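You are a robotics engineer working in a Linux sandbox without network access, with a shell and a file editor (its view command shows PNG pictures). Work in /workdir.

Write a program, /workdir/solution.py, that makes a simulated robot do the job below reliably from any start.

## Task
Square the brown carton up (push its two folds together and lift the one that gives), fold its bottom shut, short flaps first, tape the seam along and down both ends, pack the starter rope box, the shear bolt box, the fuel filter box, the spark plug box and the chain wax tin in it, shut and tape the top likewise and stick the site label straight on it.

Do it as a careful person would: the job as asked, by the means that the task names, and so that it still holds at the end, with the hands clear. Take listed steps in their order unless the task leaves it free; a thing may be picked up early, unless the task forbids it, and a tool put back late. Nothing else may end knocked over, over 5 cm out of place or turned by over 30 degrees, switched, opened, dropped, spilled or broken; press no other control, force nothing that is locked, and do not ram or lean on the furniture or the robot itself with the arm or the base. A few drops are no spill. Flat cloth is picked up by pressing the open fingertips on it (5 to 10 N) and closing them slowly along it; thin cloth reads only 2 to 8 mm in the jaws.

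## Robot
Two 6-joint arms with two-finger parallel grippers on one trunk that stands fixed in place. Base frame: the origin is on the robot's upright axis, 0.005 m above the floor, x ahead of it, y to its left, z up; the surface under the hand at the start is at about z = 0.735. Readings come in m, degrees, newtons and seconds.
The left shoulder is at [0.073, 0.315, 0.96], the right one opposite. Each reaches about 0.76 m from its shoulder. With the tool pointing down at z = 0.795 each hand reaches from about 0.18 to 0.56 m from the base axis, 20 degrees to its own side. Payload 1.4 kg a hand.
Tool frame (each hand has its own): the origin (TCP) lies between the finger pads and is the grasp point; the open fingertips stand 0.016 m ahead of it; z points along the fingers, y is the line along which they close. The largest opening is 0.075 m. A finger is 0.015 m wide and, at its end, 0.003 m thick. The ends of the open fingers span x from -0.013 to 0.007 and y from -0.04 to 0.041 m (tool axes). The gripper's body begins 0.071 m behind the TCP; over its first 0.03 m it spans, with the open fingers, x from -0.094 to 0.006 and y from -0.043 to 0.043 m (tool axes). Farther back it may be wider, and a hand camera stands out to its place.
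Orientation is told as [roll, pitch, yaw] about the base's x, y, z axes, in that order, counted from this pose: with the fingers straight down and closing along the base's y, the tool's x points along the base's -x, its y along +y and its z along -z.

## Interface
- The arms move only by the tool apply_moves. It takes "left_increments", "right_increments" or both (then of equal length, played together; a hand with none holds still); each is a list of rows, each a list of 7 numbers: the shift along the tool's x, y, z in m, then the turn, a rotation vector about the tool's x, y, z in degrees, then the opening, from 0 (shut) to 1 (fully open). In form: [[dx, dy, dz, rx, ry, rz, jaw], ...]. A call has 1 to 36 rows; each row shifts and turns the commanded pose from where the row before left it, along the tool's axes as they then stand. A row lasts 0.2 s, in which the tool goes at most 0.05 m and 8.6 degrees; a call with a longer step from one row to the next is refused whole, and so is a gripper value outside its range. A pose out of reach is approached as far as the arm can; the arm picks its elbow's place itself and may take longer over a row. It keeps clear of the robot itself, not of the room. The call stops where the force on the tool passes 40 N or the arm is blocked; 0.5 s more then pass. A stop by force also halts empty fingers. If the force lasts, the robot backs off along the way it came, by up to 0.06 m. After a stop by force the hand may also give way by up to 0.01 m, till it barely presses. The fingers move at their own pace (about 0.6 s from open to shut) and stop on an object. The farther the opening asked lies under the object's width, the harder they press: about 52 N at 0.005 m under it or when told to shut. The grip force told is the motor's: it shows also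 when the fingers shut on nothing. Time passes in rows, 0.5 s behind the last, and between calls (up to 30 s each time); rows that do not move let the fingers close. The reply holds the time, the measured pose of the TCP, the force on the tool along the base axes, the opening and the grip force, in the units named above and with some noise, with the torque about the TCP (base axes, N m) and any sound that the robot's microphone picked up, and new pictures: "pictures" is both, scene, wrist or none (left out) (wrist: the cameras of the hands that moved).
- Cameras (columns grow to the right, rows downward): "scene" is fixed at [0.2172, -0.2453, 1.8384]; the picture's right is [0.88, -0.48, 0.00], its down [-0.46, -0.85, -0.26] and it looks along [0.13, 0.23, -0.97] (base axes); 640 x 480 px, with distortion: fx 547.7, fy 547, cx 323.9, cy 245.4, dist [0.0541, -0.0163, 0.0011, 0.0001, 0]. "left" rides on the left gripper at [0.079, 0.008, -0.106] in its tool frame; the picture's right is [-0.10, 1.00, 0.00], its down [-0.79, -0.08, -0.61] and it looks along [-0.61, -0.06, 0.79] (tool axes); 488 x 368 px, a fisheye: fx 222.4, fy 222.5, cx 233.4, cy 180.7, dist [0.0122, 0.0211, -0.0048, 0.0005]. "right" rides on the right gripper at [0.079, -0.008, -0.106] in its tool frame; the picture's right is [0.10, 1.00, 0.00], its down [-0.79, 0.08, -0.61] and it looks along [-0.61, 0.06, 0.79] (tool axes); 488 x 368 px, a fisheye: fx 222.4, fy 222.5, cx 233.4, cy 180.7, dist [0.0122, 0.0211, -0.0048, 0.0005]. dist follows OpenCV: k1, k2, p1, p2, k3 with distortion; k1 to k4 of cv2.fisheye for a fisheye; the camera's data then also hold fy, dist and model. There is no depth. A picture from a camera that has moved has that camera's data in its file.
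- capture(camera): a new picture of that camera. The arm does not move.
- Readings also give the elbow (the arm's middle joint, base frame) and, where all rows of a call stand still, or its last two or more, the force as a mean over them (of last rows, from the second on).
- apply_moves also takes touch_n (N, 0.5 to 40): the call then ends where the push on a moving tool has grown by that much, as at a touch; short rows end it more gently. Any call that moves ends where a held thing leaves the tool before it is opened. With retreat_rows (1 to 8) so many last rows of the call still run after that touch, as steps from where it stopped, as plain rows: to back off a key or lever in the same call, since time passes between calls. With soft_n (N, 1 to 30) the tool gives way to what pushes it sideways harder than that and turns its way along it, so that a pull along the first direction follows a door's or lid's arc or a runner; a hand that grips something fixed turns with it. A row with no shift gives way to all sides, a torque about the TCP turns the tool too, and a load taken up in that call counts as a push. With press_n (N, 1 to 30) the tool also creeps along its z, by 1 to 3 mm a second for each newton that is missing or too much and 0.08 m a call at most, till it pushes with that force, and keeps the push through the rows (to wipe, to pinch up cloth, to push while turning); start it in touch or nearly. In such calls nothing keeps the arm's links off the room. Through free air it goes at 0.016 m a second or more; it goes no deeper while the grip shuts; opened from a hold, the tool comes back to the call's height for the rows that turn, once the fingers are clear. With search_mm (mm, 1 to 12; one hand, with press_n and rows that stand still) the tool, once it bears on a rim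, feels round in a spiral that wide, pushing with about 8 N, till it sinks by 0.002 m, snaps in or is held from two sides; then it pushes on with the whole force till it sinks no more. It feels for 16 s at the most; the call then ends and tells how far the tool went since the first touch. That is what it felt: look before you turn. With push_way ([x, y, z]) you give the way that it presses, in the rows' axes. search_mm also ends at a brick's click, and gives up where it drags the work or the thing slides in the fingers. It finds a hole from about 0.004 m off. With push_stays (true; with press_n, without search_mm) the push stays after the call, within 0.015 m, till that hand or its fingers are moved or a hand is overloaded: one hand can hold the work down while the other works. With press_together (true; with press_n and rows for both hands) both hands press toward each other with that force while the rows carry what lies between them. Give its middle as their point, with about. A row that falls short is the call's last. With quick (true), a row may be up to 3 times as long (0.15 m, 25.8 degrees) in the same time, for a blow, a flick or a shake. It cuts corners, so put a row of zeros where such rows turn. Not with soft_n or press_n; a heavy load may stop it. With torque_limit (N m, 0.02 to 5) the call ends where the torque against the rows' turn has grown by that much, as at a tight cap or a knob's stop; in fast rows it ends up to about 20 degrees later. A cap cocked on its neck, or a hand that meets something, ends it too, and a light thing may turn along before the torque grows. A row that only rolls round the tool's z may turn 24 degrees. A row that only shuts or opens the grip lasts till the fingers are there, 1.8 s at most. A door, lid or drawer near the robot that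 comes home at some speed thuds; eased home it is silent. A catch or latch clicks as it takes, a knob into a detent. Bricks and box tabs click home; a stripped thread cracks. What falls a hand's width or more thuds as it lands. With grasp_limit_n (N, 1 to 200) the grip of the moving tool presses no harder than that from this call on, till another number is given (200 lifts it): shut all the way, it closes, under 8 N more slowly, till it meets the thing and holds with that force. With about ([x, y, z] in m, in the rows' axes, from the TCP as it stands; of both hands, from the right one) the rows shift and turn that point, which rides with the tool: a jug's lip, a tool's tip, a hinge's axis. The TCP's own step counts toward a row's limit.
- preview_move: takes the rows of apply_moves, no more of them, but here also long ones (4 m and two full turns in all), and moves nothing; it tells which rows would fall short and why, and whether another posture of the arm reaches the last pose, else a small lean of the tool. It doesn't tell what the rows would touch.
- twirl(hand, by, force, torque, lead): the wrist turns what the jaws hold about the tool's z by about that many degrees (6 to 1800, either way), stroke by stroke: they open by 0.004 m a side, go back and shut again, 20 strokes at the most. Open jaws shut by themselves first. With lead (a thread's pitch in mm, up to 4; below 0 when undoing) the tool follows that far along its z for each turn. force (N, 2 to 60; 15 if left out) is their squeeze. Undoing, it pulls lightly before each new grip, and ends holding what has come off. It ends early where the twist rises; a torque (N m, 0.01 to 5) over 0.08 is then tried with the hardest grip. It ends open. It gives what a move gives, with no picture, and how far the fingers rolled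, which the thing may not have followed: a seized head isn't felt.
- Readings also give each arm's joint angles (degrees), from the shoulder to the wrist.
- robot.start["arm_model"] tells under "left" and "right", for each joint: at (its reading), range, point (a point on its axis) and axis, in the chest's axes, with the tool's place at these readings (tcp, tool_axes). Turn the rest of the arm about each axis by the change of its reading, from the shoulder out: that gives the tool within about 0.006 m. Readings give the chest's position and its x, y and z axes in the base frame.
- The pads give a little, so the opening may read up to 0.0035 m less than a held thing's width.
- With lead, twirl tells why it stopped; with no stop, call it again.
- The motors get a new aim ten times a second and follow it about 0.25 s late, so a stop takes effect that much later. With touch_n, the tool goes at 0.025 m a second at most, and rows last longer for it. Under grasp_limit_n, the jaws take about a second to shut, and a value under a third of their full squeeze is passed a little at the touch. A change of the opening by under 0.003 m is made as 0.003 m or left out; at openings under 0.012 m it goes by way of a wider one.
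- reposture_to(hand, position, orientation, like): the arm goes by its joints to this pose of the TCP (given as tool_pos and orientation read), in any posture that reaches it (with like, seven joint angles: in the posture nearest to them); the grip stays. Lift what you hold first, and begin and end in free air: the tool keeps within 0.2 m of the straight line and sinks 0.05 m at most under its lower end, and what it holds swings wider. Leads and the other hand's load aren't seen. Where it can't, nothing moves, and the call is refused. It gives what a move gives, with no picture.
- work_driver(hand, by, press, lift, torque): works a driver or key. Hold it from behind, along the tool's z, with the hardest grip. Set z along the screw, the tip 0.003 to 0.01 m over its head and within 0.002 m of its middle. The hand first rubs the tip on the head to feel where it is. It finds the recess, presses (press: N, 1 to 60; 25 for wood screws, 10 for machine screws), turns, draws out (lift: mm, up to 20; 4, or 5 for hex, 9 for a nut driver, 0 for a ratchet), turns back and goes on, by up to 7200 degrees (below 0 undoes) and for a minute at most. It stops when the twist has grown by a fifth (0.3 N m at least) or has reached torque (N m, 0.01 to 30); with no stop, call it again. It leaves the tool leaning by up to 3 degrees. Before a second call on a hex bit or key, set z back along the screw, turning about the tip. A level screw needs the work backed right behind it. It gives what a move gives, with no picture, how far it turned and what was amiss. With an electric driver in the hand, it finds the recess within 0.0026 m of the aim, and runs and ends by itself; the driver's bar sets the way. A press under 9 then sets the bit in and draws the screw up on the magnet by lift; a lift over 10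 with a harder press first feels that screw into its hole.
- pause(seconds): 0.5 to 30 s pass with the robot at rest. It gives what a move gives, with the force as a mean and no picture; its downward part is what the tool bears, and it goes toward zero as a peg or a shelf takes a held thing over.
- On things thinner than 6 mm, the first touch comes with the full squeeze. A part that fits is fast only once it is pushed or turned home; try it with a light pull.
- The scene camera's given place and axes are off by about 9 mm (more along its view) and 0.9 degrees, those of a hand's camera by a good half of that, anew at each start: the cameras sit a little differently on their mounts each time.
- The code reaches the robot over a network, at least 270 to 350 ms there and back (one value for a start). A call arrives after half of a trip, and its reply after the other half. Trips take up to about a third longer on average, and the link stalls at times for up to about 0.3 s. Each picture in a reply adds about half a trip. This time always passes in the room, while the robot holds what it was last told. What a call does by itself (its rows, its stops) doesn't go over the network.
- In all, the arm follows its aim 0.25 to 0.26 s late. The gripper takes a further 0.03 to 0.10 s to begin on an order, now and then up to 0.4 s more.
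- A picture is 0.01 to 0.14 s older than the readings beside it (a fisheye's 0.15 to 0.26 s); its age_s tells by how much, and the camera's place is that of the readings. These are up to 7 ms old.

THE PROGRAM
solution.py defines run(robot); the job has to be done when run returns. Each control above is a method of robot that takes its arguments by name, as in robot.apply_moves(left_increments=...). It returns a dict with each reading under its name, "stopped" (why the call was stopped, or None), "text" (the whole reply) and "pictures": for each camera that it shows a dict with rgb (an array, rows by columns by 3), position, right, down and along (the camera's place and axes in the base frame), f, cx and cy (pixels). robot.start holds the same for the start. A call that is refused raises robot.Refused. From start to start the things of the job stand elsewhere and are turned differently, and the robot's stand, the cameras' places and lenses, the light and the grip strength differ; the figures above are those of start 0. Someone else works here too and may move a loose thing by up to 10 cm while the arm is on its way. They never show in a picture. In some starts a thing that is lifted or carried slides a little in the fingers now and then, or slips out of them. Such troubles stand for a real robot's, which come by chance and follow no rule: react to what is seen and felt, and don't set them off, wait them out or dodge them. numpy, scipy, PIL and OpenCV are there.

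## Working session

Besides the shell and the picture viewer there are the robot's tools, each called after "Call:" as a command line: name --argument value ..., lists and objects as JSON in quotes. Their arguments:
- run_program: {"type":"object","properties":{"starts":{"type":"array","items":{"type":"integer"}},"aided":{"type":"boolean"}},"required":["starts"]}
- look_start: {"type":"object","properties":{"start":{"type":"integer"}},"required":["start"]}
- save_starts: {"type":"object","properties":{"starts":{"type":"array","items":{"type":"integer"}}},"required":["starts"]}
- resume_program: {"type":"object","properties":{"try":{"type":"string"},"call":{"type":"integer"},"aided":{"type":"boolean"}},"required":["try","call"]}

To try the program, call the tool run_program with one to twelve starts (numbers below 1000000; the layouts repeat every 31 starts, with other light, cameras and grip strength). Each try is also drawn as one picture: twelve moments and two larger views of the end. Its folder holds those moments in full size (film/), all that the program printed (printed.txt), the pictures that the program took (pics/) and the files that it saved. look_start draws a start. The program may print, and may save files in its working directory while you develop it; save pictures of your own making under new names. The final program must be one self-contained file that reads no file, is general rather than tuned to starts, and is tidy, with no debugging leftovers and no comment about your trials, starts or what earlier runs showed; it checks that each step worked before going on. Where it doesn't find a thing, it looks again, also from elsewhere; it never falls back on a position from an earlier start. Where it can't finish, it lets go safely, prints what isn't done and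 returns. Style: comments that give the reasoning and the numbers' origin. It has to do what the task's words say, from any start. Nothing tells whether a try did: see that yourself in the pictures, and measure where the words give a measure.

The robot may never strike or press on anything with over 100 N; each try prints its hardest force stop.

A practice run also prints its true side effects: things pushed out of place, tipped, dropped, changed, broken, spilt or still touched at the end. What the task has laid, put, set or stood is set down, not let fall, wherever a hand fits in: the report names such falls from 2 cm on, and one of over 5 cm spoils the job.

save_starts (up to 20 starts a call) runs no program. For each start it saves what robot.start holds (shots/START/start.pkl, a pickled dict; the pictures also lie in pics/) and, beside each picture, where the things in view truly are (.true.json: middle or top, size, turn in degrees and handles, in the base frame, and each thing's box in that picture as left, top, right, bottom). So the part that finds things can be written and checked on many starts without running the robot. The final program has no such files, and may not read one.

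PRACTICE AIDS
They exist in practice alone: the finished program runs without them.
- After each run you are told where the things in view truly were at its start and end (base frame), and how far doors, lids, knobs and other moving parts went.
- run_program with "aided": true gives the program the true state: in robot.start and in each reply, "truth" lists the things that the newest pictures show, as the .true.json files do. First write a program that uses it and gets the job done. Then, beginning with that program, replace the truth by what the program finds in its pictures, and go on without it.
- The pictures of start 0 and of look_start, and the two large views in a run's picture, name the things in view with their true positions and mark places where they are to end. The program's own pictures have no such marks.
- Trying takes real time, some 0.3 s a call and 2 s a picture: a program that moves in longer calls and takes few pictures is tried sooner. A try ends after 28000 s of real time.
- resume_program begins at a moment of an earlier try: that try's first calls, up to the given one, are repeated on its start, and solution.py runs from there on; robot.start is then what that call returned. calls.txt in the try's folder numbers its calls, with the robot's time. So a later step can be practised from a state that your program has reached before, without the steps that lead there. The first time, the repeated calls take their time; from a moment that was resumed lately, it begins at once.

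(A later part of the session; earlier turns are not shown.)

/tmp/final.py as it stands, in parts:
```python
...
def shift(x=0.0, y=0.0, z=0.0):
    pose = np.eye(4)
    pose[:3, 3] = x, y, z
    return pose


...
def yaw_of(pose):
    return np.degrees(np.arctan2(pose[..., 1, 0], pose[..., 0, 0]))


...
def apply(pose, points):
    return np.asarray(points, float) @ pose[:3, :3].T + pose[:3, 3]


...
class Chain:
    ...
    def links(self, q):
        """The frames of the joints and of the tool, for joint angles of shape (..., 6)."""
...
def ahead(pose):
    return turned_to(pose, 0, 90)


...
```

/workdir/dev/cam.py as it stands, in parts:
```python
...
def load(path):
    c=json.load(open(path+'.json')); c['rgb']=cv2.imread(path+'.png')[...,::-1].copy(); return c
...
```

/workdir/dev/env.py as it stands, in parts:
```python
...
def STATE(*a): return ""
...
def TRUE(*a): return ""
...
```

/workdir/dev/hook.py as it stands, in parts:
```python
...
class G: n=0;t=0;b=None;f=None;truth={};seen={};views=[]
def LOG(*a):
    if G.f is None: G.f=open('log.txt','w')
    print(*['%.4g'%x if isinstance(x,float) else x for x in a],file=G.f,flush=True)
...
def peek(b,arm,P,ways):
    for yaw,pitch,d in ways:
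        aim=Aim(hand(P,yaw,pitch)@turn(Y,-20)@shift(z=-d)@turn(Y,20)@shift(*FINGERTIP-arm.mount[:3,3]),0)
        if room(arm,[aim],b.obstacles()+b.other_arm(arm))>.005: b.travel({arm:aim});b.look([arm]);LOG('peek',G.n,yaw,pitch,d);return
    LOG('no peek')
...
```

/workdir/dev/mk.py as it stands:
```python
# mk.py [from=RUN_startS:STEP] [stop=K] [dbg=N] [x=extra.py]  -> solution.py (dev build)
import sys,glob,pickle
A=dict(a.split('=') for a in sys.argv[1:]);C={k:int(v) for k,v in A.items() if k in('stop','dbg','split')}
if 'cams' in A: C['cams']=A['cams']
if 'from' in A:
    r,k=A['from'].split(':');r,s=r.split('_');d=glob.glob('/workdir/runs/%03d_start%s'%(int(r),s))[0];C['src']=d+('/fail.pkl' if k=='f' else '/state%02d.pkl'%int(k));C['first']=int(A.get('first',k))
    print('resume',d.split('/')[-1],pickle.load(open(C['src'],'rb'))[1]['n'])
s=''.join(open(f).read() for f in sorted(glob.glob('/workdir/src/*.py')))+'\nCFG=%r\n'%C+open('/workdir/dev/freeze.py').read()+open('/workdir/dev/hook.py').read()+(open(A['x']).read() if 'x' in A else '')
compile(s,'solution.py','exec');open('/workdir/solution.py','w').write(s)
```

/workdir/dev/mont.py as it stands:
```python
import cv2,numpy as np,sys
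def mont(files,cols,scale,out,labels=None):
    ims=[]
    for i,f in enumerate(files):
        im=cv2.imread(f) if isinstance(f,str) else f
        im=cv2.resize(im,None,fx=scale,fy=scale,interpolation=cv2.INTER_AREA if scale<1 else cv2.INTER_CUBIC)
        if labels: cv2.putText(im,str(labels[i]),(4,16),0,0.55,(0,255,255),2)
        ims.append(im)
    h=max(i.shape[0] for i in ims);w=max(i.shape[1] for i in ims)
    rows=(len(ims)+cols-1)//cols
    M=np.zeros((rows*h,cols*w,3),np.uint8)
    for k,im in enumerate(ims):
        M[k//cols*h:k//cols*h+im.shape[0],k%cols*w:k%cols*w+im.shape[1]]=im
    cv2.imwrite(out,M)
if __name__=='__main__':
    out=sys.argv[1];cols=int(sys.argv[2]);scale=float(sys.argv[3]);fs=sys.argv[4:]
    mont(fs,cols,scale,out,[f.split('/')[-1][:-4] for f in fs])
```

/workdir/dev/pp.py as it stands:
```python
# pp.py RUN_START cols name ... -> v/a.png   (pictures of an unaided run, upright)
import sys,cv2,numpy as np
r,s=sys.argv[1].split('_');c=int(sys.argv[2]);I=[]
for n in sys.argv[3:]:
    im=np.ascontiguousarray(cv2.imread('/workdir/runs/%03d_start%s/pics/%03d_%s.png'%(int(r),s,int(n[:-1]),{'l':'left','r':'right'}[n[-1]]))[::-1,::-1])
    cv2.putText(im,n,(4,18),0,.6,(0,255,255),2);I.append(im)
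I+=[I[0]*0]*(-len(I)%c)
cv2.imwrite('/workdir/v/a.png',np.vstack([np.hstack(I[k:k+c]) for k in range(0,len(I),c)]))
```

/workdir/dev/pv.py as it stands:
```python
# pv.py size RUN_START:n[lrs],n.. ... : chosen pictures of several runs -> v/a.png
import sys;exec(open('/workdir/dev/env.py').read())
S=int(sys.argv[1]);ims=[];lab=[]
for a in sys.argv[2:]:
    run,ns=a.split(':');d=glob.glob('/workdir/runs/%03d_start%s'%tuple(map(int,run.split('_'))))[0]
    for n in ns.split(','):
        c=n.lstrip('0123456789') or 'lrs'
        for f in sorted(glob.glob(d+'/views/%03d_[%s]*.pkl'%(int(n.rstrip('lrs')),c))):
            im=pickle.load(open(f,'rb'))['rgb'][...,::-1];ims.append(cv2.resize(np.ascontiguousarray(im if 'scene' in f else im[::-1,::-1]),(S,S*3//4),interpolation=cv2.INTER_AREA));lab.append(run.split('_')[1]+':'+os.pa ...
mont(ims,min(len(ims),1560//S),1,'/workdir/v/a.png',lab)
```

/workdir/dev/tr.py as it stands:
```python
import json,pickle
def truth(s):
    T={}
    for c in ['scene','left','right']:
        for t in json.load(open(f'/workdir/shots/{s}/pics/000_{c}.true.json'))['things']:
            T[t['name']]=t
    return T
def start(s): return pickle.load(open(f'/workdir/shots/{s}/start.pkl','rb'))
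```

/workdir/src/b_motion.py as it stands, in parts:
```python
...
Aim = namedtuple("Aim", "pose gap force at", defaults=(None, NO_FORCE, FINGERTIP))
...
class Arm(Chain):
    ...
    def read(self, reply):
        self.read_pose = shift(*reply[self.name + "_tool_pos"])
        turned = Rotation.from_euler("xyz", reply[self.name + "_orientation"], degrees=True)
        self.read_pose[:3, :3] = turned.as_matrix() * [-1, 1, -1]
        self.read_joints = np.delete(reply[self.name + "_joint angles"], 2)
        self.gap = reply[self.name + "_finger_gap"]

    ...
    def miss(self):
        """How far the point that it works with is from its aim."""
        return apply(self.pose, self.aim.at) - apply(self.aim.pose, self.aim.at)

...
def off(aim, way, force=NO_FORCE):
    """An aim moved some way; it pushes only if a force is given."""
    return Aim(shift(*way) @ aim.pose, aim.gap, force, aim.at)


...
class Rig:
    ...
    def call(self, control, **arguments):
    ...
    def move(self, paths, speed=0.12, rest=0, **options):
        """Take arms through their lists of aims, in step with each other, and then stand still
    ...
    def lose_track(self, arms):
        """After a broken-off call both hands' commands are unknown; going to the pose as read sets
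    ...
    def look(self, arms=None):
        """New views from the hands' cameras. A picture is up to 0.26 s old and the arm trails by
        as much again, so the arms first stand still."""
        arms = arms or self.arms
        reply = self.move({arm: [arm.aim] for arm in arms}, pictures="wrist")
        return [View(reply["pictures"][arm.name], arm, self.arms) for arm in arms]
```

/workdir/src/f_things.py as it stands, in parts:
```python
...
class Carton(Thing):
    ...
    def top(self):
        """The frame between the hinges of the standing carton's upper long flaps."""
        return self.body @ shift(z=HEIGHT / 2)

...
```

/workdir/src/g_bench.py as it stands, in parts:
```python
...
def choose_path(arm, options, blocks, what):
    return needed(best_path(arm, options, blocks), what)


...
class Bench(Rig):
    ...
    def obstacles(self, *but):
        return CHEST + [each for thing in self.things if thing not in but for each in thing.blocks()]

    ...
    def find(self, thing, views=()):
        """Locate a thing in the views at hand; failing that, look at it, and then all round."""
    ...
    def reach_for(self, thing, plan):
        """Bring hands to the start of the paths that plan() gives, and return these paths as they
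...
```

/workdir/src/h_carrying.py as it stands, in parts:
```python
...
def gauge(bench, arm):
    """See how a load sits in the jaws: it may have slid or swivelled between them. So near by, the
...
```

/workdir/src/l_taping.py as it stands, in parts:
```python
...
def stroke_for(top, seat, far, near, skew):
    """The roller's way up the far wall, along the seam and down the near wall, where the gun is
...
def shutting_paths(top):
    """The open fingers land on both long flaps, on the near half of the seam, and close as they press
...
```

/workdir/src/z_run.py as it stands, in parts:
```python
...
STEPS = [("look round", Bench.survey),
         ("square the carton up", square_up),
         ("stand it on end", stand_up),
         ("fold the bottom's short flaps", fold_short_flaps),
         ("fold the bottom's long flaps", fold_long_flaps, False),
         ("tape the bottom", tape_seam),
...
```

View /workdir/v/a.png

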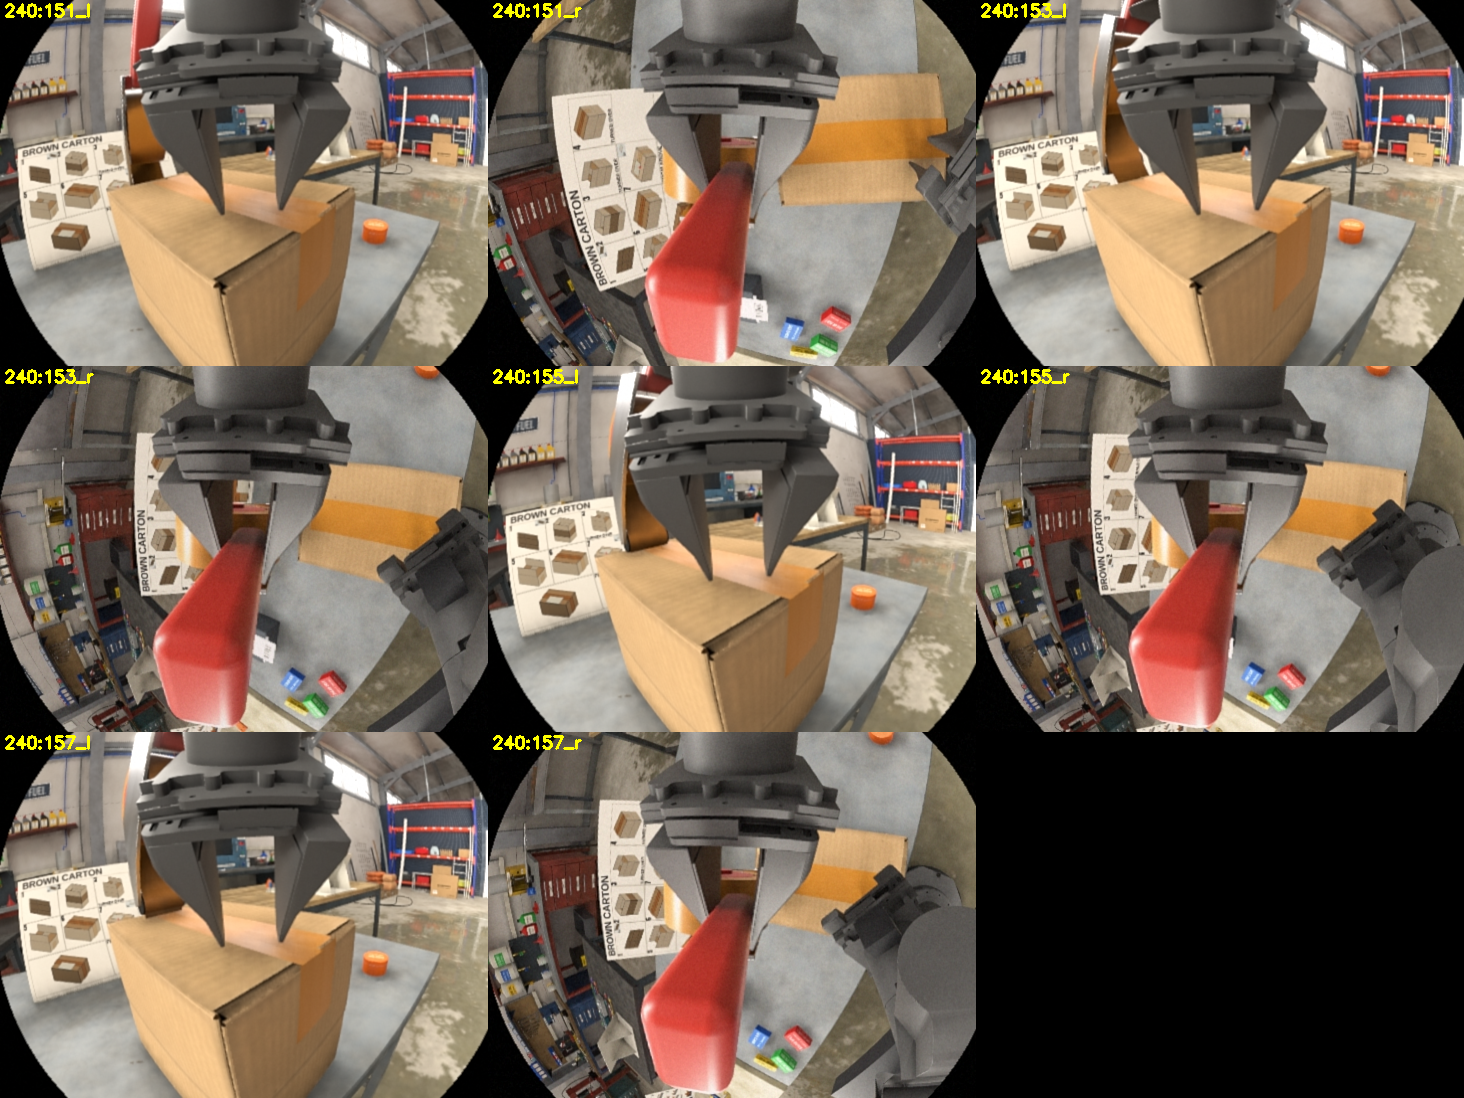

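```bash
cd /workdir; cat > /tmp/x.py <<'E'
def f2(b):
    b.call('pause',seconds=0.5)
    l,r=b.arms;top=ahead(b.carton.top)
    b.move({l:[off(l.aim,.015*Z),off(l.aim,.03*Z+.1*top[:3,1])]})
    P=apply(top,[.11,0,-.01]);y=yaw_of(top)
    W=[(y-90-a,p,d) for a in (25,15,5,-10) for p in (65,50,35) for d in (.17,.22,.28)]
    peek(b,l,P,W)
    for k in range(3):
        LOG(b.move({r:[off(r.aim,.02*Z)]},speed=.045)['heard'],STATE(b));b.look([l]);LOG(G.n)
STEPS[5]=('t',f2)
def persist(step,b,*a): step(b,*a)
E
python3 dev/mk.py from=178_240:f first=5 stop=6 dbg=0 cams=wrist x=/tmp/x.py; tail -3 runs/178_start240/calls.txt
```

```text
resume 178_start240 157
146 480.1 s apply_moves
147 481.1 s apply_moves
148 482.5 s apply_moves
```

Call:
resume_program --try "178_start240" --call 148

```text
start 240: the program ran to its end; ended at 503 s after 10 calls; force stops 0; side effects: sp gun is still touched; picture: runs/179_start240/film.png
truly, at the start (base frame, m): brown carton middle [0.483, 0.14, 0.737], turned -73.0 degrees; starter rope box middle [0.429, 0.503, 0.747], turned -89.0 degrees; brown carton inside top [0.441, 0.127, 0.813], turned -73.0 degrees; shear bolt box middle [0.327, 0.407, 0.75], turned -21.0 degrees; fuel filter box middle [0.315, 0.534, 0.754], turned 159.0 degrees; spark plug box middle [0.45, 0.334, 0.748], turned 94.0 degrees; chain wax tin middle [0.453, -0.39, 0.752], turned 28.0 degrees; site label middle [0.569, 0.393, 0.81], turned -75.0 degrees; brown carton back bottom flap middle [0.441, -0.029, 0.746], turned to 0.0 degrees (shut 90.0, open 0.0); brown carton front bottom flap middle [0.398, 0.114, 0.737], turned to 0.0 degrees (shut 90.0, open 0.0); brown carton left bottom flap middle [0.392, 0.149, 0.743], turned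 to 0.0 degrees (shut 90.0, open 0.0); brown carton back wall middle [0.526, -0.004, 0.746], turned to 178.0 degrees (shut 90.0, open 0.0); brown carton left wall middle [0.473, 0.173, 0.743], turned to 2.0 degrees (shut 90.0, open 0.0); brown carton back top flap middle [0.611, 0.021, 0.746], turned to 0.0 degrees (shut 90.0, open 0.0); red tape gun middle [0.554, -0.216, 0.764], turned 21.0 degrees; brown carton front top flap middle [0.568, 0.165, 0.737], turned to 0.0 degrees (shut 90.0, open 0.0)
truly, at the end (base frame, m): brown carton middle [0.419, 0.024, 0.861], turned -164.0 degrees; starter rope box middle [0.429, 0.503, 0.747], turned -89.0 degrees; brown carton inside top [0.44, -0.05, 0.906], turned -164.0 degrees; shear bolt box middle [0.327, 0.407, 0.75], turned -21.0 degrees; fuel filter box middle [0.315, 0.534, 0.754], turned 159.0 degrees; spark plug box middle [0.358, 0.608, 0.748], turned -170.0 degrees; chain wax tin middle [0.453, -0.39, 0.752], turned 28.0 degrees; site label middle [0.569, 0.393, 0.81], turned -75.0 degrees; red tape gun middle [0.495, -0.026, 1.135], turned 19.0 degrees; brown carton left bottom flap middle [0.514, -0.031, 0.904], turned to 95.4 degrees (shut 90.0, open 0.0); brown carton left wall middle [0.55, -0.019, 0.861], turned to 91.8 degrees (shut 90.0, open 0.0); brown carton front bottom flap middle [0.43, -0.013, 0.912], turned to 90.6 degrees (shut 90.0, open 0.0); brown carton back bottom flap middle [0.456, -0.086, 0.912], turned to 90.4 degrees (shut 90.0, open 0.0); brown carton left top flap middle [0.55, -0.019, 0.776], turned to 0.0 degrees (shut 90.0, open 0.0); brown carton front top flap middle [0.419, 0.024, 0.772], turned to -0.9 degrees (shut 90.0, open 0.0); brown carton right bottom flap middle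 [0.371, -0.069, 0.904], turned to 96.1 degrees (shut 90.0, open 0.0)
truly, parts that move: brown carton back bottom flap turns from 90 (shut) to 0 (open) degrees: 0 at the start, 0 to 90.5 on the way, 90.4 at the end; brown carton front bottom flap turns from 90 (shut) to 0 (open) degrees: 0 at the start, 0 to 90.6 on the way, 90.6 at the end; brown carton left bottom flap turns from 90 (shut) to 0 (open) degrees: 0 at the start, 0 to 95.4 on the way, 95.4 at the end; brown carton back wall turns from 90 (shut) to 0 (open) degrees: 178 at the start, 88.2 to 178 on the way, 88.2 at the end; brown carton left wall turns from 90 (shut) to 0 (open) degrees: 2 at the start, 2 to 91.8 on the way, 91.8 at the end; brown carton back top flap turns from 90 (shut) to 0 (open) degrees: 0 at the start, 0 to 0 on the way, 0 at the end; brown carton front top flap turns from 90 (shut) to 0 (open) degrees: 0 at the start, -0.9 to 0 on the way, -0.9 at the end; brown carton right bottom flap turns from 90 (shut) to 0 (open) degrees: 94.1 at the start, 94.1 to 96.1 on the way, 96.1 at the end
```

```bash
cd /workdir; cut -c1-150 runs/179_start240/log.txt; python3 dev/pv.py 488 179_240:$(ls runs/179_start240/views | cut -c1-3 | sort -u | tr '\n' ',' | sed 's/,$//')
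```

```text
== 5 t #157 t=0 cpu=0
peek 161 -89.59 65 0.22
 |l e[-1 -1  1] 0d F[-5  0 -1] g0 |r e[0 1 1] 0d F[-7  0 -8] g21
163
 |l e[-1 -1  1] 0d F[-4  0  0] g0 |r e[0 0 1] 0d F[-6  0 -8] g21
165
snap |l e[-1 -1  1] 0d F[-5  0 -1] g0 |r e[-2  0  0] 0d F[-5  1 -8] g21
167
== END #167 t=503
```

View /workdir/v/a.png

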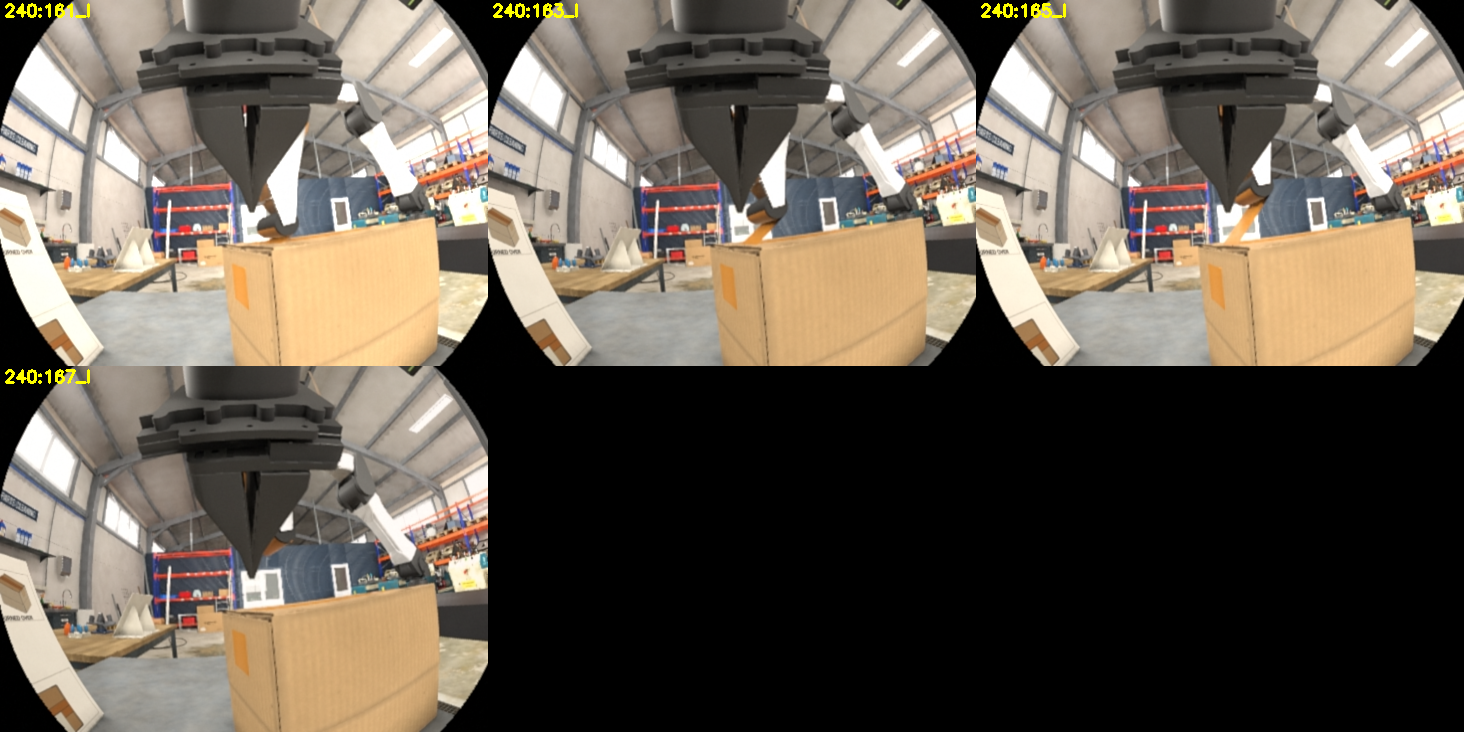

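```bash
cd /workdir; cat > /tmp/t.py <<'E'
import glob,re
for f in sorted(glob.glob('/workdir/runs/1[0-7]*/log.txt')):
    T=open(f).read()
    for sec in T.split('\n== '):
        if not re.match(r'(== )?(5|15) t',sec) or sec.count('   shut (')<2: continue
        o=''
        for l in sec.split('\n'):
            m=re.match(r'\s+(start|far_wall|onto_top|first_part|along|to_edge|round_edge|near_wall|tab_end|cut|away) (\d+) (\w+)',l)
            if m: o+=' '+m[1][0]+m[1][-1]+m[2]+'S'*(m[3]=='True')
            if 'FAILED' in l: o+=' ['+l.split(' ',4)[-1][:32]+']\n      '
        print(f.split('/')[-2],o)
E
python3 /tmp/t.py; python3 dev/pp.py 169_240 4 $(ls runs/169_start240/pics | grep png | awk -F_ '$1>=140 && $1<=225{print $1+0 substr($2,1,1)}' | grep l | tr '\n' ' ')
```

```text
106_start29  st1 fl1 op1 ft1 ag4 re2 nl1 ct0S [a part of the seam is bare]
       st1 fl2 op0 ft1 ag4 re1 nl0 ct0S [the tape has not run from end to]
       st0 fl0 op0 ft0 [reposture_to was refused: it fou]
       [a move ended early (out of reach]
       st0 fl0 op0 ft0 [reposture_to was refused: it fou]
       [a move ended early (out of reach]
       [a move ended early (out of reach]
      
106_start4  st1 fl1 op1 ft1 ag4 re1 nl1 ct0S [a part of the seam is bare]
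       st1 fl1 op1 ft1 ag4 re1 nl1 ct1S [a part of the seam is bare]
       st1 fl1 op1 ft1 ag4 re1 nl1 ct0S [a part of the seam is bare]
       st1 fl1 op1 ft1 ag4 re1 nl1 ct0S [a part of the seam is bare]
      
106_start7  st1 fl1 op1 ft1 ag4 re1 nl1 ct1S [a part of the seam is bare]
       st1 fl1 op1 ft1 ag4 re2 nl1 ct1S [a part of the seam is bare]
       st1 fl1 op1 ft1 ag4 re1 nl1 ct0S [a part of the seam is bare]
       st1 fl1 op1 ft1 ag5 re1 nl0 [the tape gun is held up]
      
111_start0  st1 fl1 op1 ft1 [a move ended early (out of reach]
       st1 fl1 op1 ft1 ag4 re1 nl1 ct0S
111_start29  st1 fl1 op1 ft1 [reposture_to was refused: it fou]
       [a move ended early (out of reach]
       st1 fl1 op1 ft1 [a move ended early (out of reach]
       st1 fl1 op1 ft1 [a move ended early (out of reach]
       st1 fl1 op1 ft1 [a move ended early (out of reach]
      
117_start2  st1 fl1 op1 ft1 ag4 re1 nl1 [the tape gun is held up]
       [the carton is not where the hand]
       st1 fl2 op1 ft2 ag5 re2 [the tape gun is held up]
       [the carton is not where the hand]
      
117_start3  st0 fl1 op1 ft1 ag5 re1 nl2 ct0S [the tape has not run from end to]
       st1 fl1 op1 ft1 ag5 re0 nl2 ct0S
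117_start6  st1 fl1 op1 ft1 ag5 re1 nl1 [the tape gun is held up]
       [the carton is not where the hand]
       st1 fl1 op0 ft1 [the tape gun is held up]
       [the carton is not where the hand]
      
124_start13  st1 fl1 op1 ft1 ag4 te1 re0 nl1 nl1 ct0S ay0 [a part of the seam is bare]
       st1 fl1 op1 ft1 ag4 te1 re0 nl1 nl1 ct0S ay0 [a part of the seam is bare]
       st1 fl1 op1 ft1 ag4 te0 re1 nl1 ct0S ay0 [a part of the seam is bare]
       st0 fl0 op0 ft1 ag4 te1 re0 nl1 nl1 ct0S ay0 [the tape has not run from end to]
       st0 fl0 op0 ft1 ag4 te0 re1S nl1 ct0S ay0 [the tape has not run from end to]
       st1 fl1 op0 ft1 ag5 te0 re0 nl1 nl1 ct0S ay0 [a part of the seam is bare]
      
124_start15  st1 fl1 op1 ft1 ag4 te1 re0 nl1 nl2S ct0S ay0 [the tape has not run from end to]
       st1 fl1 op1 ft1 ag4 te0 re0 nl1 nl2S ct0S ay0 [the tape has not run from end to]
       st1 fl1 op1 ft1 ag4 te0 re1 nl1 ct0S ay0
124_start16  st1 fl1 op1 ft1 ag5 te0 re0 nl1 nl1 ct0S ay0 [a part of the seam is bare]
       st1 fl1 op1 ft1 ag4 te0 re1 nl1 ct0S ay0
126_start23  st1 fl1 op1 ft0 [reposture_to was refused: it fou]
       [a move ended early (out of reach]
       [reposture_to was refused: it fou]
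       [a move ended early (out of reach]
       st1 fl1 op1 ft1 [reposture_to was refused: it fou]
       [a move ended early (out of reach]
       [reposture_to was refused: it fou]
       [a move ended early (out of reach]
       st1 fl1 op1 ft1 [reposture_to was refused: it fou]
       [a move ended early (out of reach]
       [reposture_to was refused: it fou]
       [a move ended early (out of reach]
       [there is no room to run the tape]
       st1 fl1 op1 ft1 [reposture_to was refused: it fou]
       [a move ended early (out of reach]
       st1 fl1 op1 ft0 [reposture_to was refused: it fou]
       [a move ended early (out of reach]
       [reposture_to was refused: it fou]
       [a move ended early (out of reach]
      
126_start26  st0 fl1 op1 ft1 ag4 te0 re0 nl1 td0 ct0S ay0 [the tape has not run from end to]
       st1 fl1 op1 ft1 ag4 te1 re1 nl1 ct0S ay0
126_start26  st1 fl1 op1 ft1 ag4 te1 re0S nl1 td1S ct0S ay0 [the tape has not run from end to]
       st1 fl1 op1 ft1 ag4 te1 re0S nl1 td1S ct0S ay0 [the tape has not run from end to]
       st1 fl1 op1 ft1 ag4 te1 re1S nl1 ct0S ay0 [the tape has not run from end to]
       st1 fl1 op1 ft1 ag4 te1 re0 nl1 td1S ct0S ay0
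126_start28  st1 fl1 op1 ft0 [reposture_to was refused: it fou]
       [a move ended early (out of reach]
       [reposture_to was refused: it fou]
       [a move ended early (out of reach]
       st1 fl1 op1 ft1 ag4 te1 re1 nl1 ct0S ay0
126_start30  st0 fl0 op0 ft0 ag0 te0 re1 nl0 td0 ct0S ay0 [the tape has not run from end to]
       st1 fl1 op1 ft1 ag4 te1 re0 nl1 td0 ct0S ay0
126_start30  st1 fl1 op1 ft1 [a move ended early (out of reach]
       [a move ended early (out of reach]
       st1 fl1 op1 ft1 [a move ended early (out of reach]
       [a move ended early (out of reach]
       st1 fl1 op1 ft1 [a move ended early (out of reach]
       [a move ended early (out of reach]
       st1 fl1 op1 ft1 [a move ended early (out of reach]
       [a move ended early (out of reach]
       st1 fl1 op1 ft1 [a move ended early (out of reach]
       [a move ended early (out of reach]
       st1 fl1 op1 ft1 [a move ended early (out of reach]
       [a move ended early (out of reach]
      
130_start40  st1 fl1 op1 ft0 ag5 te0 re0 nl1 td0 ct0S ay0 [the tape has not run from end to]
       st1 fl1 op1 ft1 ag4 te1 re1 nl2 ct0S ay0
133_start44  st1 fl1 op1 ft1 ag5 te0 re1 nl0 [the tape gun is held up]
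       [the carton is not where the hand]
       st1 fl1 op1 ft0 ag5 te1 re1 nl1 ct0S ay0
133_start53  st1 fl1 op1 ft1 ag2S te0 re0 nl1 td1S ct0S ay0 [the tape has not run from end to]
       st1 fl1 op1 ft1 ag5 te1 re1 nl1 ct0S ay0
137_start64  st1 fl1 op1 ft1 ag5 te0 re1 nl0 [the tape gun is held up]
       [the carton is not where the hand]
       st1 fl1 op1 ft1 ag5 te1 re0 nl1 ct0S ay0
137_start68  st0 fl1 op1 ft1 ag1S te0 re1 re0 nl0 td0 ct0S ay0 [the tape has not run from end to]
       st1 fl1 op1 ft1 ag5 te0 re1 nl0 [the tape gun is held up]
       [the carton is not where the hand]
       st1 fl1 op1 ft1 ag5 te0 re1 nl1 ct0S ay0
137_start70  st0 fl0 op0 ft0 ag2S te0 re0 nl0 td0 ct0 ay0 [the tape has not run from end to]
       st0 fl0 op0 ft0 ag1S te0 re1 nl0 td0 ct0 ay0 [the tape has not run from end to]
       st1 fl1 op1 ft1 ag5 te0 re1 nl1 ct0S ay0
137_start72  st0 fl1 op1 ft1 ag5 te1 re1 nl1 ct0S ay0 [the tape has not run from end to]
       st1 fl1 op1 ft1 ag5 te1 re0 nl2 ct0S ay0
137_start76  st1 fl1 op1 ft1 ag5 te0 re1 nl0 [the tape gun is held up]
       [there is no room to run the tape]
       st1 fl1 op0 ft1 ag5 te0 re0 nl2 td0 ct0S ay0
141_start71  st1 fl1 op1 ft0 ag2S te0 re0 nl0 td0 ct0 ay0 [the tape has not run from end to]
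       st1 fl1 op1 ft1 ag4 te1 re0 nl2 ct0S ay0
141_start83  st1 fl1 op1 ft0 ag5 te0 re0 nl1 td0 ct0S ay0 [the tape has not run from end to]
       st1 fl1 op1 ft1 ag5 te0 re0 nl1 td0 ct0S ay0
141_start88  st0 fl0 op0 ft0 [the tape has not caught on the c]
       [there is no room to run the tape]
       st1 fl1 op1 ft1 ag4 te1 re0 nl1 td1S ct0S ay0
144_start110  st1 fl1 op1 ft1 ag3 te0 re0S nl0 td0 ct0 ay0 [the tape has not run from end to]
       st1 fl1 op1 ft0 ag6 te0 re0 nl2 ct0S ay0
145_start132  st1 fl1 op1 ft1 ag2 te0 re0S nl0 td0 ct0 ay0 [the tape has not run from end to]
       st1 fl1 op1 ft1 ag5 te0 re1 nl1 ct1S ay0
147_start148  st1 fl1 op1 ft0 ag4 te0 re0 nl0 td1S ct0S ay0 [the tape has not run from end to]
       st1 fl1 op1 ft0 ag5 te1 re0 nl2 ct0S ay0
148_start149  st1 fl1 op1 ft0 ag5 te1 re0 nl0 td1S ct0S ay0 [the tape does not go down both e]
       st1 fl1 op1 ft0 ag5 te1 re1 nl1 ct0S ay0
151_start162  st1 fl1 op1 ft0 ag4 te0 re0 nl1S td0 ct0S ay0 [the tape has not run from end to]
       st1 fl1 op1 ft0 ag5 te1 re1 nl1 ct0S ay0
151_start172  [a move ended early (stopped in r]
       st0 fl0 op0 ft0 [the tape has not caught on the c]
       [there is no room to run the tape]
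       [there is no room to run the tape]
       st1 fl1 op1 ft0 ag5 te1 re1 nl1 ct0S ay0
154_start197  st0 fl0 op0 ft0 [the tape has not caught on the c]
       [the carton is not where the hand]
       st1 fl1 op1 ft0 ag5 te1 re0 nl1 td1 ct0S ay0
157_start202  st1 fl1 op1 ft1 ag5 te0 re1S nl1 ct0S ay0 [the tape has not run from end to]
       st1 fl1 op1 ft1 ag5 te0 re1 re1 nl1 ct0S ay0
157_start203  st0 fl0 op0 ft0 [the tape has not caught on the c]
       st1 fl1 op1 ft1 ag5 te0 re0 nl1 td1S ct0S ay0
158_start212  st1 fl1 op1 ft1 ag4 te0 re0 re0 re0 nl1 [the tape gun is held up]
       st1 fl1 op1 ft1 ag4 te0 re0 nl1 td1S ct0S ay0
158_start218  st0 fl0 op0 ft1 ag0 te0 re0 nl1 td0 ct0S ay0 [a part of the seam is bare]
       st1 fl1 op1 ft1 ag5 te1 re1 nl1 ct0S ay0
158_start221  st0 st0 [the tape gun is held up]
       [the right arm finds no free way]
       [the right arm finds no free way]
       st0 st0 [the tape gun is held up]
       st0 [the tape gun is held up]
       st0 [the tape gun is held up]
      
163_start223  st1 fl1 op1 ft1 ag4 te0 re0 re0 nl0 td0 ct0S ay0 [the tape has not run from end to]
       st1 fl1 op1 ft0 ag5 te1 re0 nl2 ct0S ay0
163_start223  st1 fl1 op1 ft1 ag0S te0 re0 nl1 td1S ct0S ay0 [a part of the seam is bare]
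       st1 fl1 op1 ft1 ag4 te1 re0 nl1 td1S ct0S ay0
166_start233  st1 fl1 op1 ft0 ag5 te0 re1 re0 nl1 td1S ct0S ay0 st1 fl1 op1 ft1 ag4 te0 re1 re0 nl0 td0 ct0S ay0 [the tape has not run from end to]
      
```

View /workdir/v/a.png

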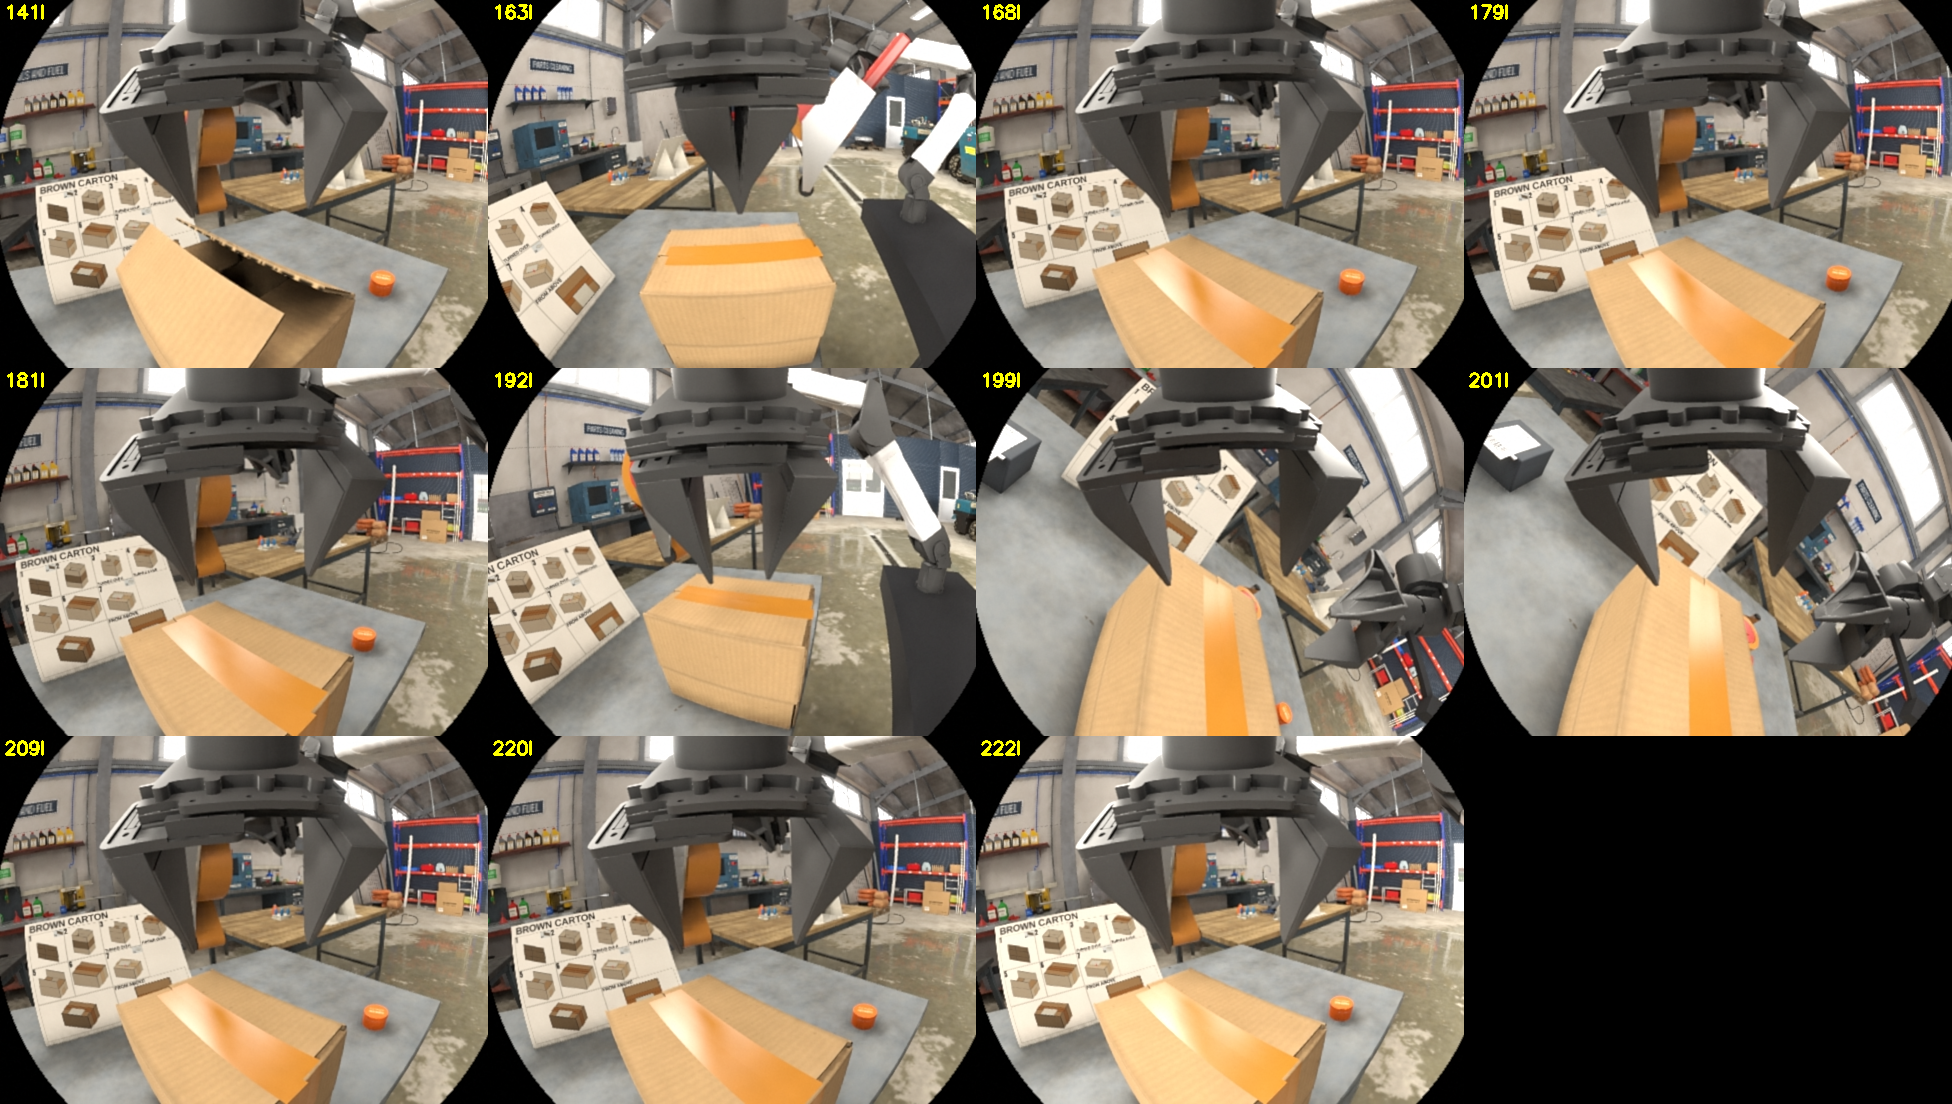

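```bash
cd /workdir; cat > /tmp/t.py <<'E'
import glob,re,collections
C=collections.Counter()
for f in sorted(glob.glob('/workdir/runs/1[3-7]*/log.txt')):
    T=open(f).read()
    parts=T.split('   shut (')
    for prev,p in zip(parts,parts[1:]):
        tilt=p[:p.index(')')];L=p.split('\n');D={}
        for l in L:
            m=re.match(r'\s+(start|far_wall|onto_top|first_part|along) (\d+) (\w+) (.*?) g\d',l)
            if m: D[m[1]]=(int(m[2])+(D[m[1]][0] if m[1] in D else 0),m[3],m[4],l[-26:])
        if 'start' not in D: continue
        g=re.findall(r'gauge #\d+ tape gun (\[.*?\])',prev)
        bad=D['start'][0]==0;bad2='along' in D and D['along'][0]<4
        C[tilt,bad,bad2]+=1
        if bad or bad2: print(f.split('/')[-2],tilt,g[-1:],[D[k][0] for k in D],D['start'][2],D.get('along',[0,0,''])[2],D['start'][3])
for k in sorted(C): print(k,C[k])
E
python3 /tmp/t.py; grep -n "GUN_\|ROLLER\|HANDLE_Y" src/d_shapes.py
```

```text
133_start53 18, 48, 14 ['[0.323 2.263 3.101]'] [1, 1, 1, 1, 2] |r e[5 1 2] 2d F[ 8  1 -2] |r e[ 7 -4  1] 2d F[2 1 5] 90 brown=[0.433, 0.051] 20
137_start68 12, 43, 8 ['[6.103 5.768 7.639]'] [0, 1, 1, 1, 1] |r e[5 2 1] 1d F[ 7 -1 -3] |r e[ 6 -7  2] 2d F[ 2 -2  6]  brown=[0.454, -0.099] 170
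137_start68 15, 43, 11 ['[ 5.913  5.133 10.398]'] [0, 0, 0, 0, 0] |r e[12  6  2] 2d F[ 5  0 -5] |r e[-64 -26 -67] 17d F[ 2  0 -4] 91 brown=[0.459, -0.122] 2
137_start70 12, 43, 8 ['[4.652 2.992 4.254]'] [0, 0, 0, 0, 2] |r e[5 2 2] 1d F[ 2  1 -4] |r e[ 4 -5  0] 1d F[2 1 7] 6 brown=[0.42, -0.048] 178
137_start70 12, 43, 8 ['[0.084 0.559 0.169]'] [0, 0, 0, 0, 1] |r e[6 2 1] 1d F[ 8  0 -3] |r e[1 0 1] 0d F[2 0 7]  brown=[0.418, -0.052] 179
137_start72 12, 48, 8 ['[ 2.831 -1.898  1.923]'] [0, 1, 1, 1, 5] |r e[ 0  0 -5] 0d F[ 9  0 -3] |r e[ 3 -4 -1] 1d F[1 1 5] brown=[0.412, -0.004] -176
141_start71 12, 43, 8 ['[3.137 4.24  3.388]'] [1, 1, 1, 0, 2] |r e[8 1 1] 2d F[ 8  0 -3] |r e[ 4 -3  0] 1d F[ 2 -1  7]  brown=[0.418, -0.048] 179
141_start88 12, 43, 8 ['[ 1.336 -2.269  5.64 ]'] [0, 0, 0, 0] |r e[9 1 1] 2d F[ 9 -1 -3]  brown=[0.464, -0.203] -178
144_start110 12, 43, 8 ['[-1.385  6.741  3.888]'] [1, 1, 1, 1, 3] |r e[1 1 0] 1d F[12  3 -1] |r e[ 2 -4 -2] 1d F[ 2 -1  5] 7 brown=[0.412, -0.099] 13
145_start132 12, 43, 8 ['[1.886 5.785 6.826]'] [1, 1, 1, 1, 2] |r e[8 0 1] 2d F[ 6  0 -4] |r e[ 2 -4  0] 1d F[ 3 -1  8]  brown=[0.421, -0.046] 176
151_start172 15, 48, 11 ['[-0.709 -0.487 -0.934]'] [0, 0, 0, 0] |r e[ 0 -1 -2] 1d F[ 1  2 -5]   brown=[0.407, 0.003] -170
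154_start197 18, 48, 14 ['[1.536 0.797 6.785]'] [0, 0, 0, 0] |r e[-5 -3 -4] 1d F[ 3  2 -5]   brown=[0.375, 0.075] -158
157_start203 18, 43, 14 ['[ 1.961  3.758 -4.104]'] [0, 0, 0, 0] |r e[2 4 4] 1d F[ 8  1 -2]  92 brown=[0.419, 0.033] 20
158_start218 18, 48, 14 ['[1.494 0.933 0.354]'] [0, 0, 0, 1, 0] |r e[ 0  1 -3] 1d F[ 7  2 -2] |r e[1 1 3] 1d F[2 0 6]  brown=[0.462, 0.025] -171
158_start221 15, 43, 11 ['[ 0.752 -0.805  3.107]'] [0] |r e[-84 -17 -19] 17d F[ 1  0 -3]  91 brown=[0.415, 0.025] 20
158_start221 15, 43, 11 ['[ 0.837 -1.5    2.065]'] [0] |r e[-85 -10 -18] 17d F[ 2  0 -3]  91 brown=[0.425, 0.017] 15
158_start221 12, 43, 8 ['[ 1.918 -1.537  1.311]'] [0] |r e[-87   2 -12] 16d F[ 1  1 -3]  =91 brown=[0.429, 0.011] 7
158_start221 12, 43, 8 ['[ 2.697 -0.913  1.819]'] [0] |r e[-88  11 -10] 16d F[-2  2 -4]  =91 brown=[0.428, 0.013] 6
163_start223 12, 43, 8 ['[0.637 2.351 2.661]'] [1, 1, 1, 1, 0] |r e[7 1 1] 2d F[ 5  1 -3] |r e[ 8 -1  3] 2d F[3 1 7] 92 brown=[0.455, -0.097] 2
177_start240 15, 48, 11 ['[-0.777 -0.869  0.445]'] [1, 2, 1, 0, 1] |r e[5 1 0] 1d F[ 4  1 -4] |r e[0 2 2] 1d F[1 0 6] 5 brown=[0.42, 0.019] -164
('12, 43, 8', False, False) 61
('12, 43, 8', False, True) 4
('12, 43, 8', True, False) 3
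('12, 43, 8', True, True) 3
('12, 48, 8', False, False) 26
('12, 48, 8', True, False) 1
('15, 43, 11', False, False) 43
('15, 43, 11', True, False) 2
('15, 43, 11', True, True) 1
('15, 48, 11', False, False) 90
('15, 48, 11', False, True) 1
('15, 48, 11', True, False) 1
('18, 43, 14', False, False) 7
('18, 43, 14', True, False) 1
('18, 48, 14', False, False) 88
('18, 48, 14', False, True) 1
('18, 48, 14', True, False) 1
('18, 48, 14', True, True) 1
157:GUN_HALF = 0.029
158:HANDLE_Y = -0.0176
159:ROLLER, ROLLER_RADIUS = np.array([0.142, -0.051, 0]), 0.012
161:GUN_HANDLE = np.roll(prism(np.r_[HANDLE_SECTION, -HANDLE_SECTION] + [HANDLE_Y, 0], -0.1515, -0.022), 1, -1)
162:GUN_ROLL = prism(circle(0.039, 0.0075, 0.055, 16), -0.025, 0.024)
163:GUN_BOXES = [(-0.1535, -0.02, HANDLE_Y - 0.011, HANDLE_Y + 0.011, -GUN_HALF, GUN_HALF),
164:             (-0.016, 0.094, -0.048, 0.0625, -GUN_HALF, GUN_HALF),
165:             (0.094, 0.154, -0.063, -0.01, -GUN_HALF, GUN_HALF)]
```

```bash
cd /workdir; python3 - <<'E'
import pickle
exec(open('/workdir/dev/env.py').read())
m=pickle.load(open('runs/178_start240/fail.pkl','rb'))[1]
for k in ('red tape gun','brown carton','inside','front bottom flap','left wall'): print(m['truth'].get(k))
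E
cat > /tmp/x.py <<'E'
def f2(b):
    b.call('pause',seconds=0.5)
    for a in b.arms: a.aim=Aim(a.links(a.read_joints)[-1], 0 if a is b.right else a.gap)
    b.lose_track(b.arms)
    b.find(b.carton,b.look())
    left,right=b.arms;carton=b.carton;tilt=(15,48,11);blocks=b.obstacles(carton,b.gun)
    shut=b.reach_for(carton, lambda: {left: choose_path(left, shutting_paths(ahead(carton.top)), blocks, "hold the flaps shut"),right: stroke_for(ahead(carton.top), right.load.seat, *tilt).start})[left]
    gauge(b,right)
    b.move({left: shut}, speed=0.05, grasp_limit_n=200)
    top0=ahead(carton.top);LOG('top',top0[:2,3],TRUE())
    for dy in (-.008,-.016,-.024,-.032,.0,.008):
        top=top0@shift(.004,dy,0);S=stroke_for(top,right.load.seat,*tilt);o=''
        for part in ('start','far_wall','onto_top','first_part'):
            h=b.move({right:getattr(S,part)},speed=.045)['heard'];o+=' %s%d%s e%s'%(part[:2],h.count('rip'),'S'*('snap' in h),(right.miss@top[:3,:3]*1e3).round())
            if part in('start','onto_top'): b.look([right]);g=G.seen.get('red tape gun',{});o+=' #%d %s'%(G.n,g.get('centre'))
        h=b.move({right:[off(right.aim,.08*Z),off(S.start[0],.03*Z)]})['heard']
        LOG(dy,o,h,TRUE()[-28:])
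STEPS[5]=('t',f2)
def persist(step,b,*a): step(b,*a)
E
python3 dev/mk.py from=176_240:6 first=5 stop=6 dbg=0 cams=wrist x=/tmp/x.py
```

```text
{'name': 'red tape gun', 'centre': [0.496, -0.026, 1.08], 'size': [0.307, 0.125, 0.058], 'yaw': 19.0, 'tilt': 92, 'foot_top_z': [0.914, 1.246], 'handles': [[0.442, -0.043, 1.157]]}
{'name': 'brown carton', 'centre': [0.421, 0.019, 0.861], 'size': [0.22, 0.101, 0.004], 'yaw': -164.0, 'tilt': 90, 'foot_top_z': [0.811, 0.912]}
{'name': 'brown carton inside', 'top': [0.441, -0.054, 0.906], 'size': [0.208, 0.138], 'yaw': -164.0}
{'name': 'brown carton front bottom flap', 'centre': [0.431, -0.017, 0.911], 'handles': [[0.473, -0.036, 0.911]], 'moves': 'turns', 'axis': [0.96, 0.27, 0.0], 'pivot': [0.421, 0.019, 0.912], 'now': 90.6, 'shut_open': [90.0, 0.0]}
{'name': 'brown carton left wall', 'centre': [0.33, -0.073, 0.861], 'moves': 'turns', 'axis': [0.0, 0.0, 1.0], 'pivot': [0.315, 0.0, 0.861], 'now': 90.2, 'shut_open': [90.0, 0.0]}
resume 176_start240 141
```

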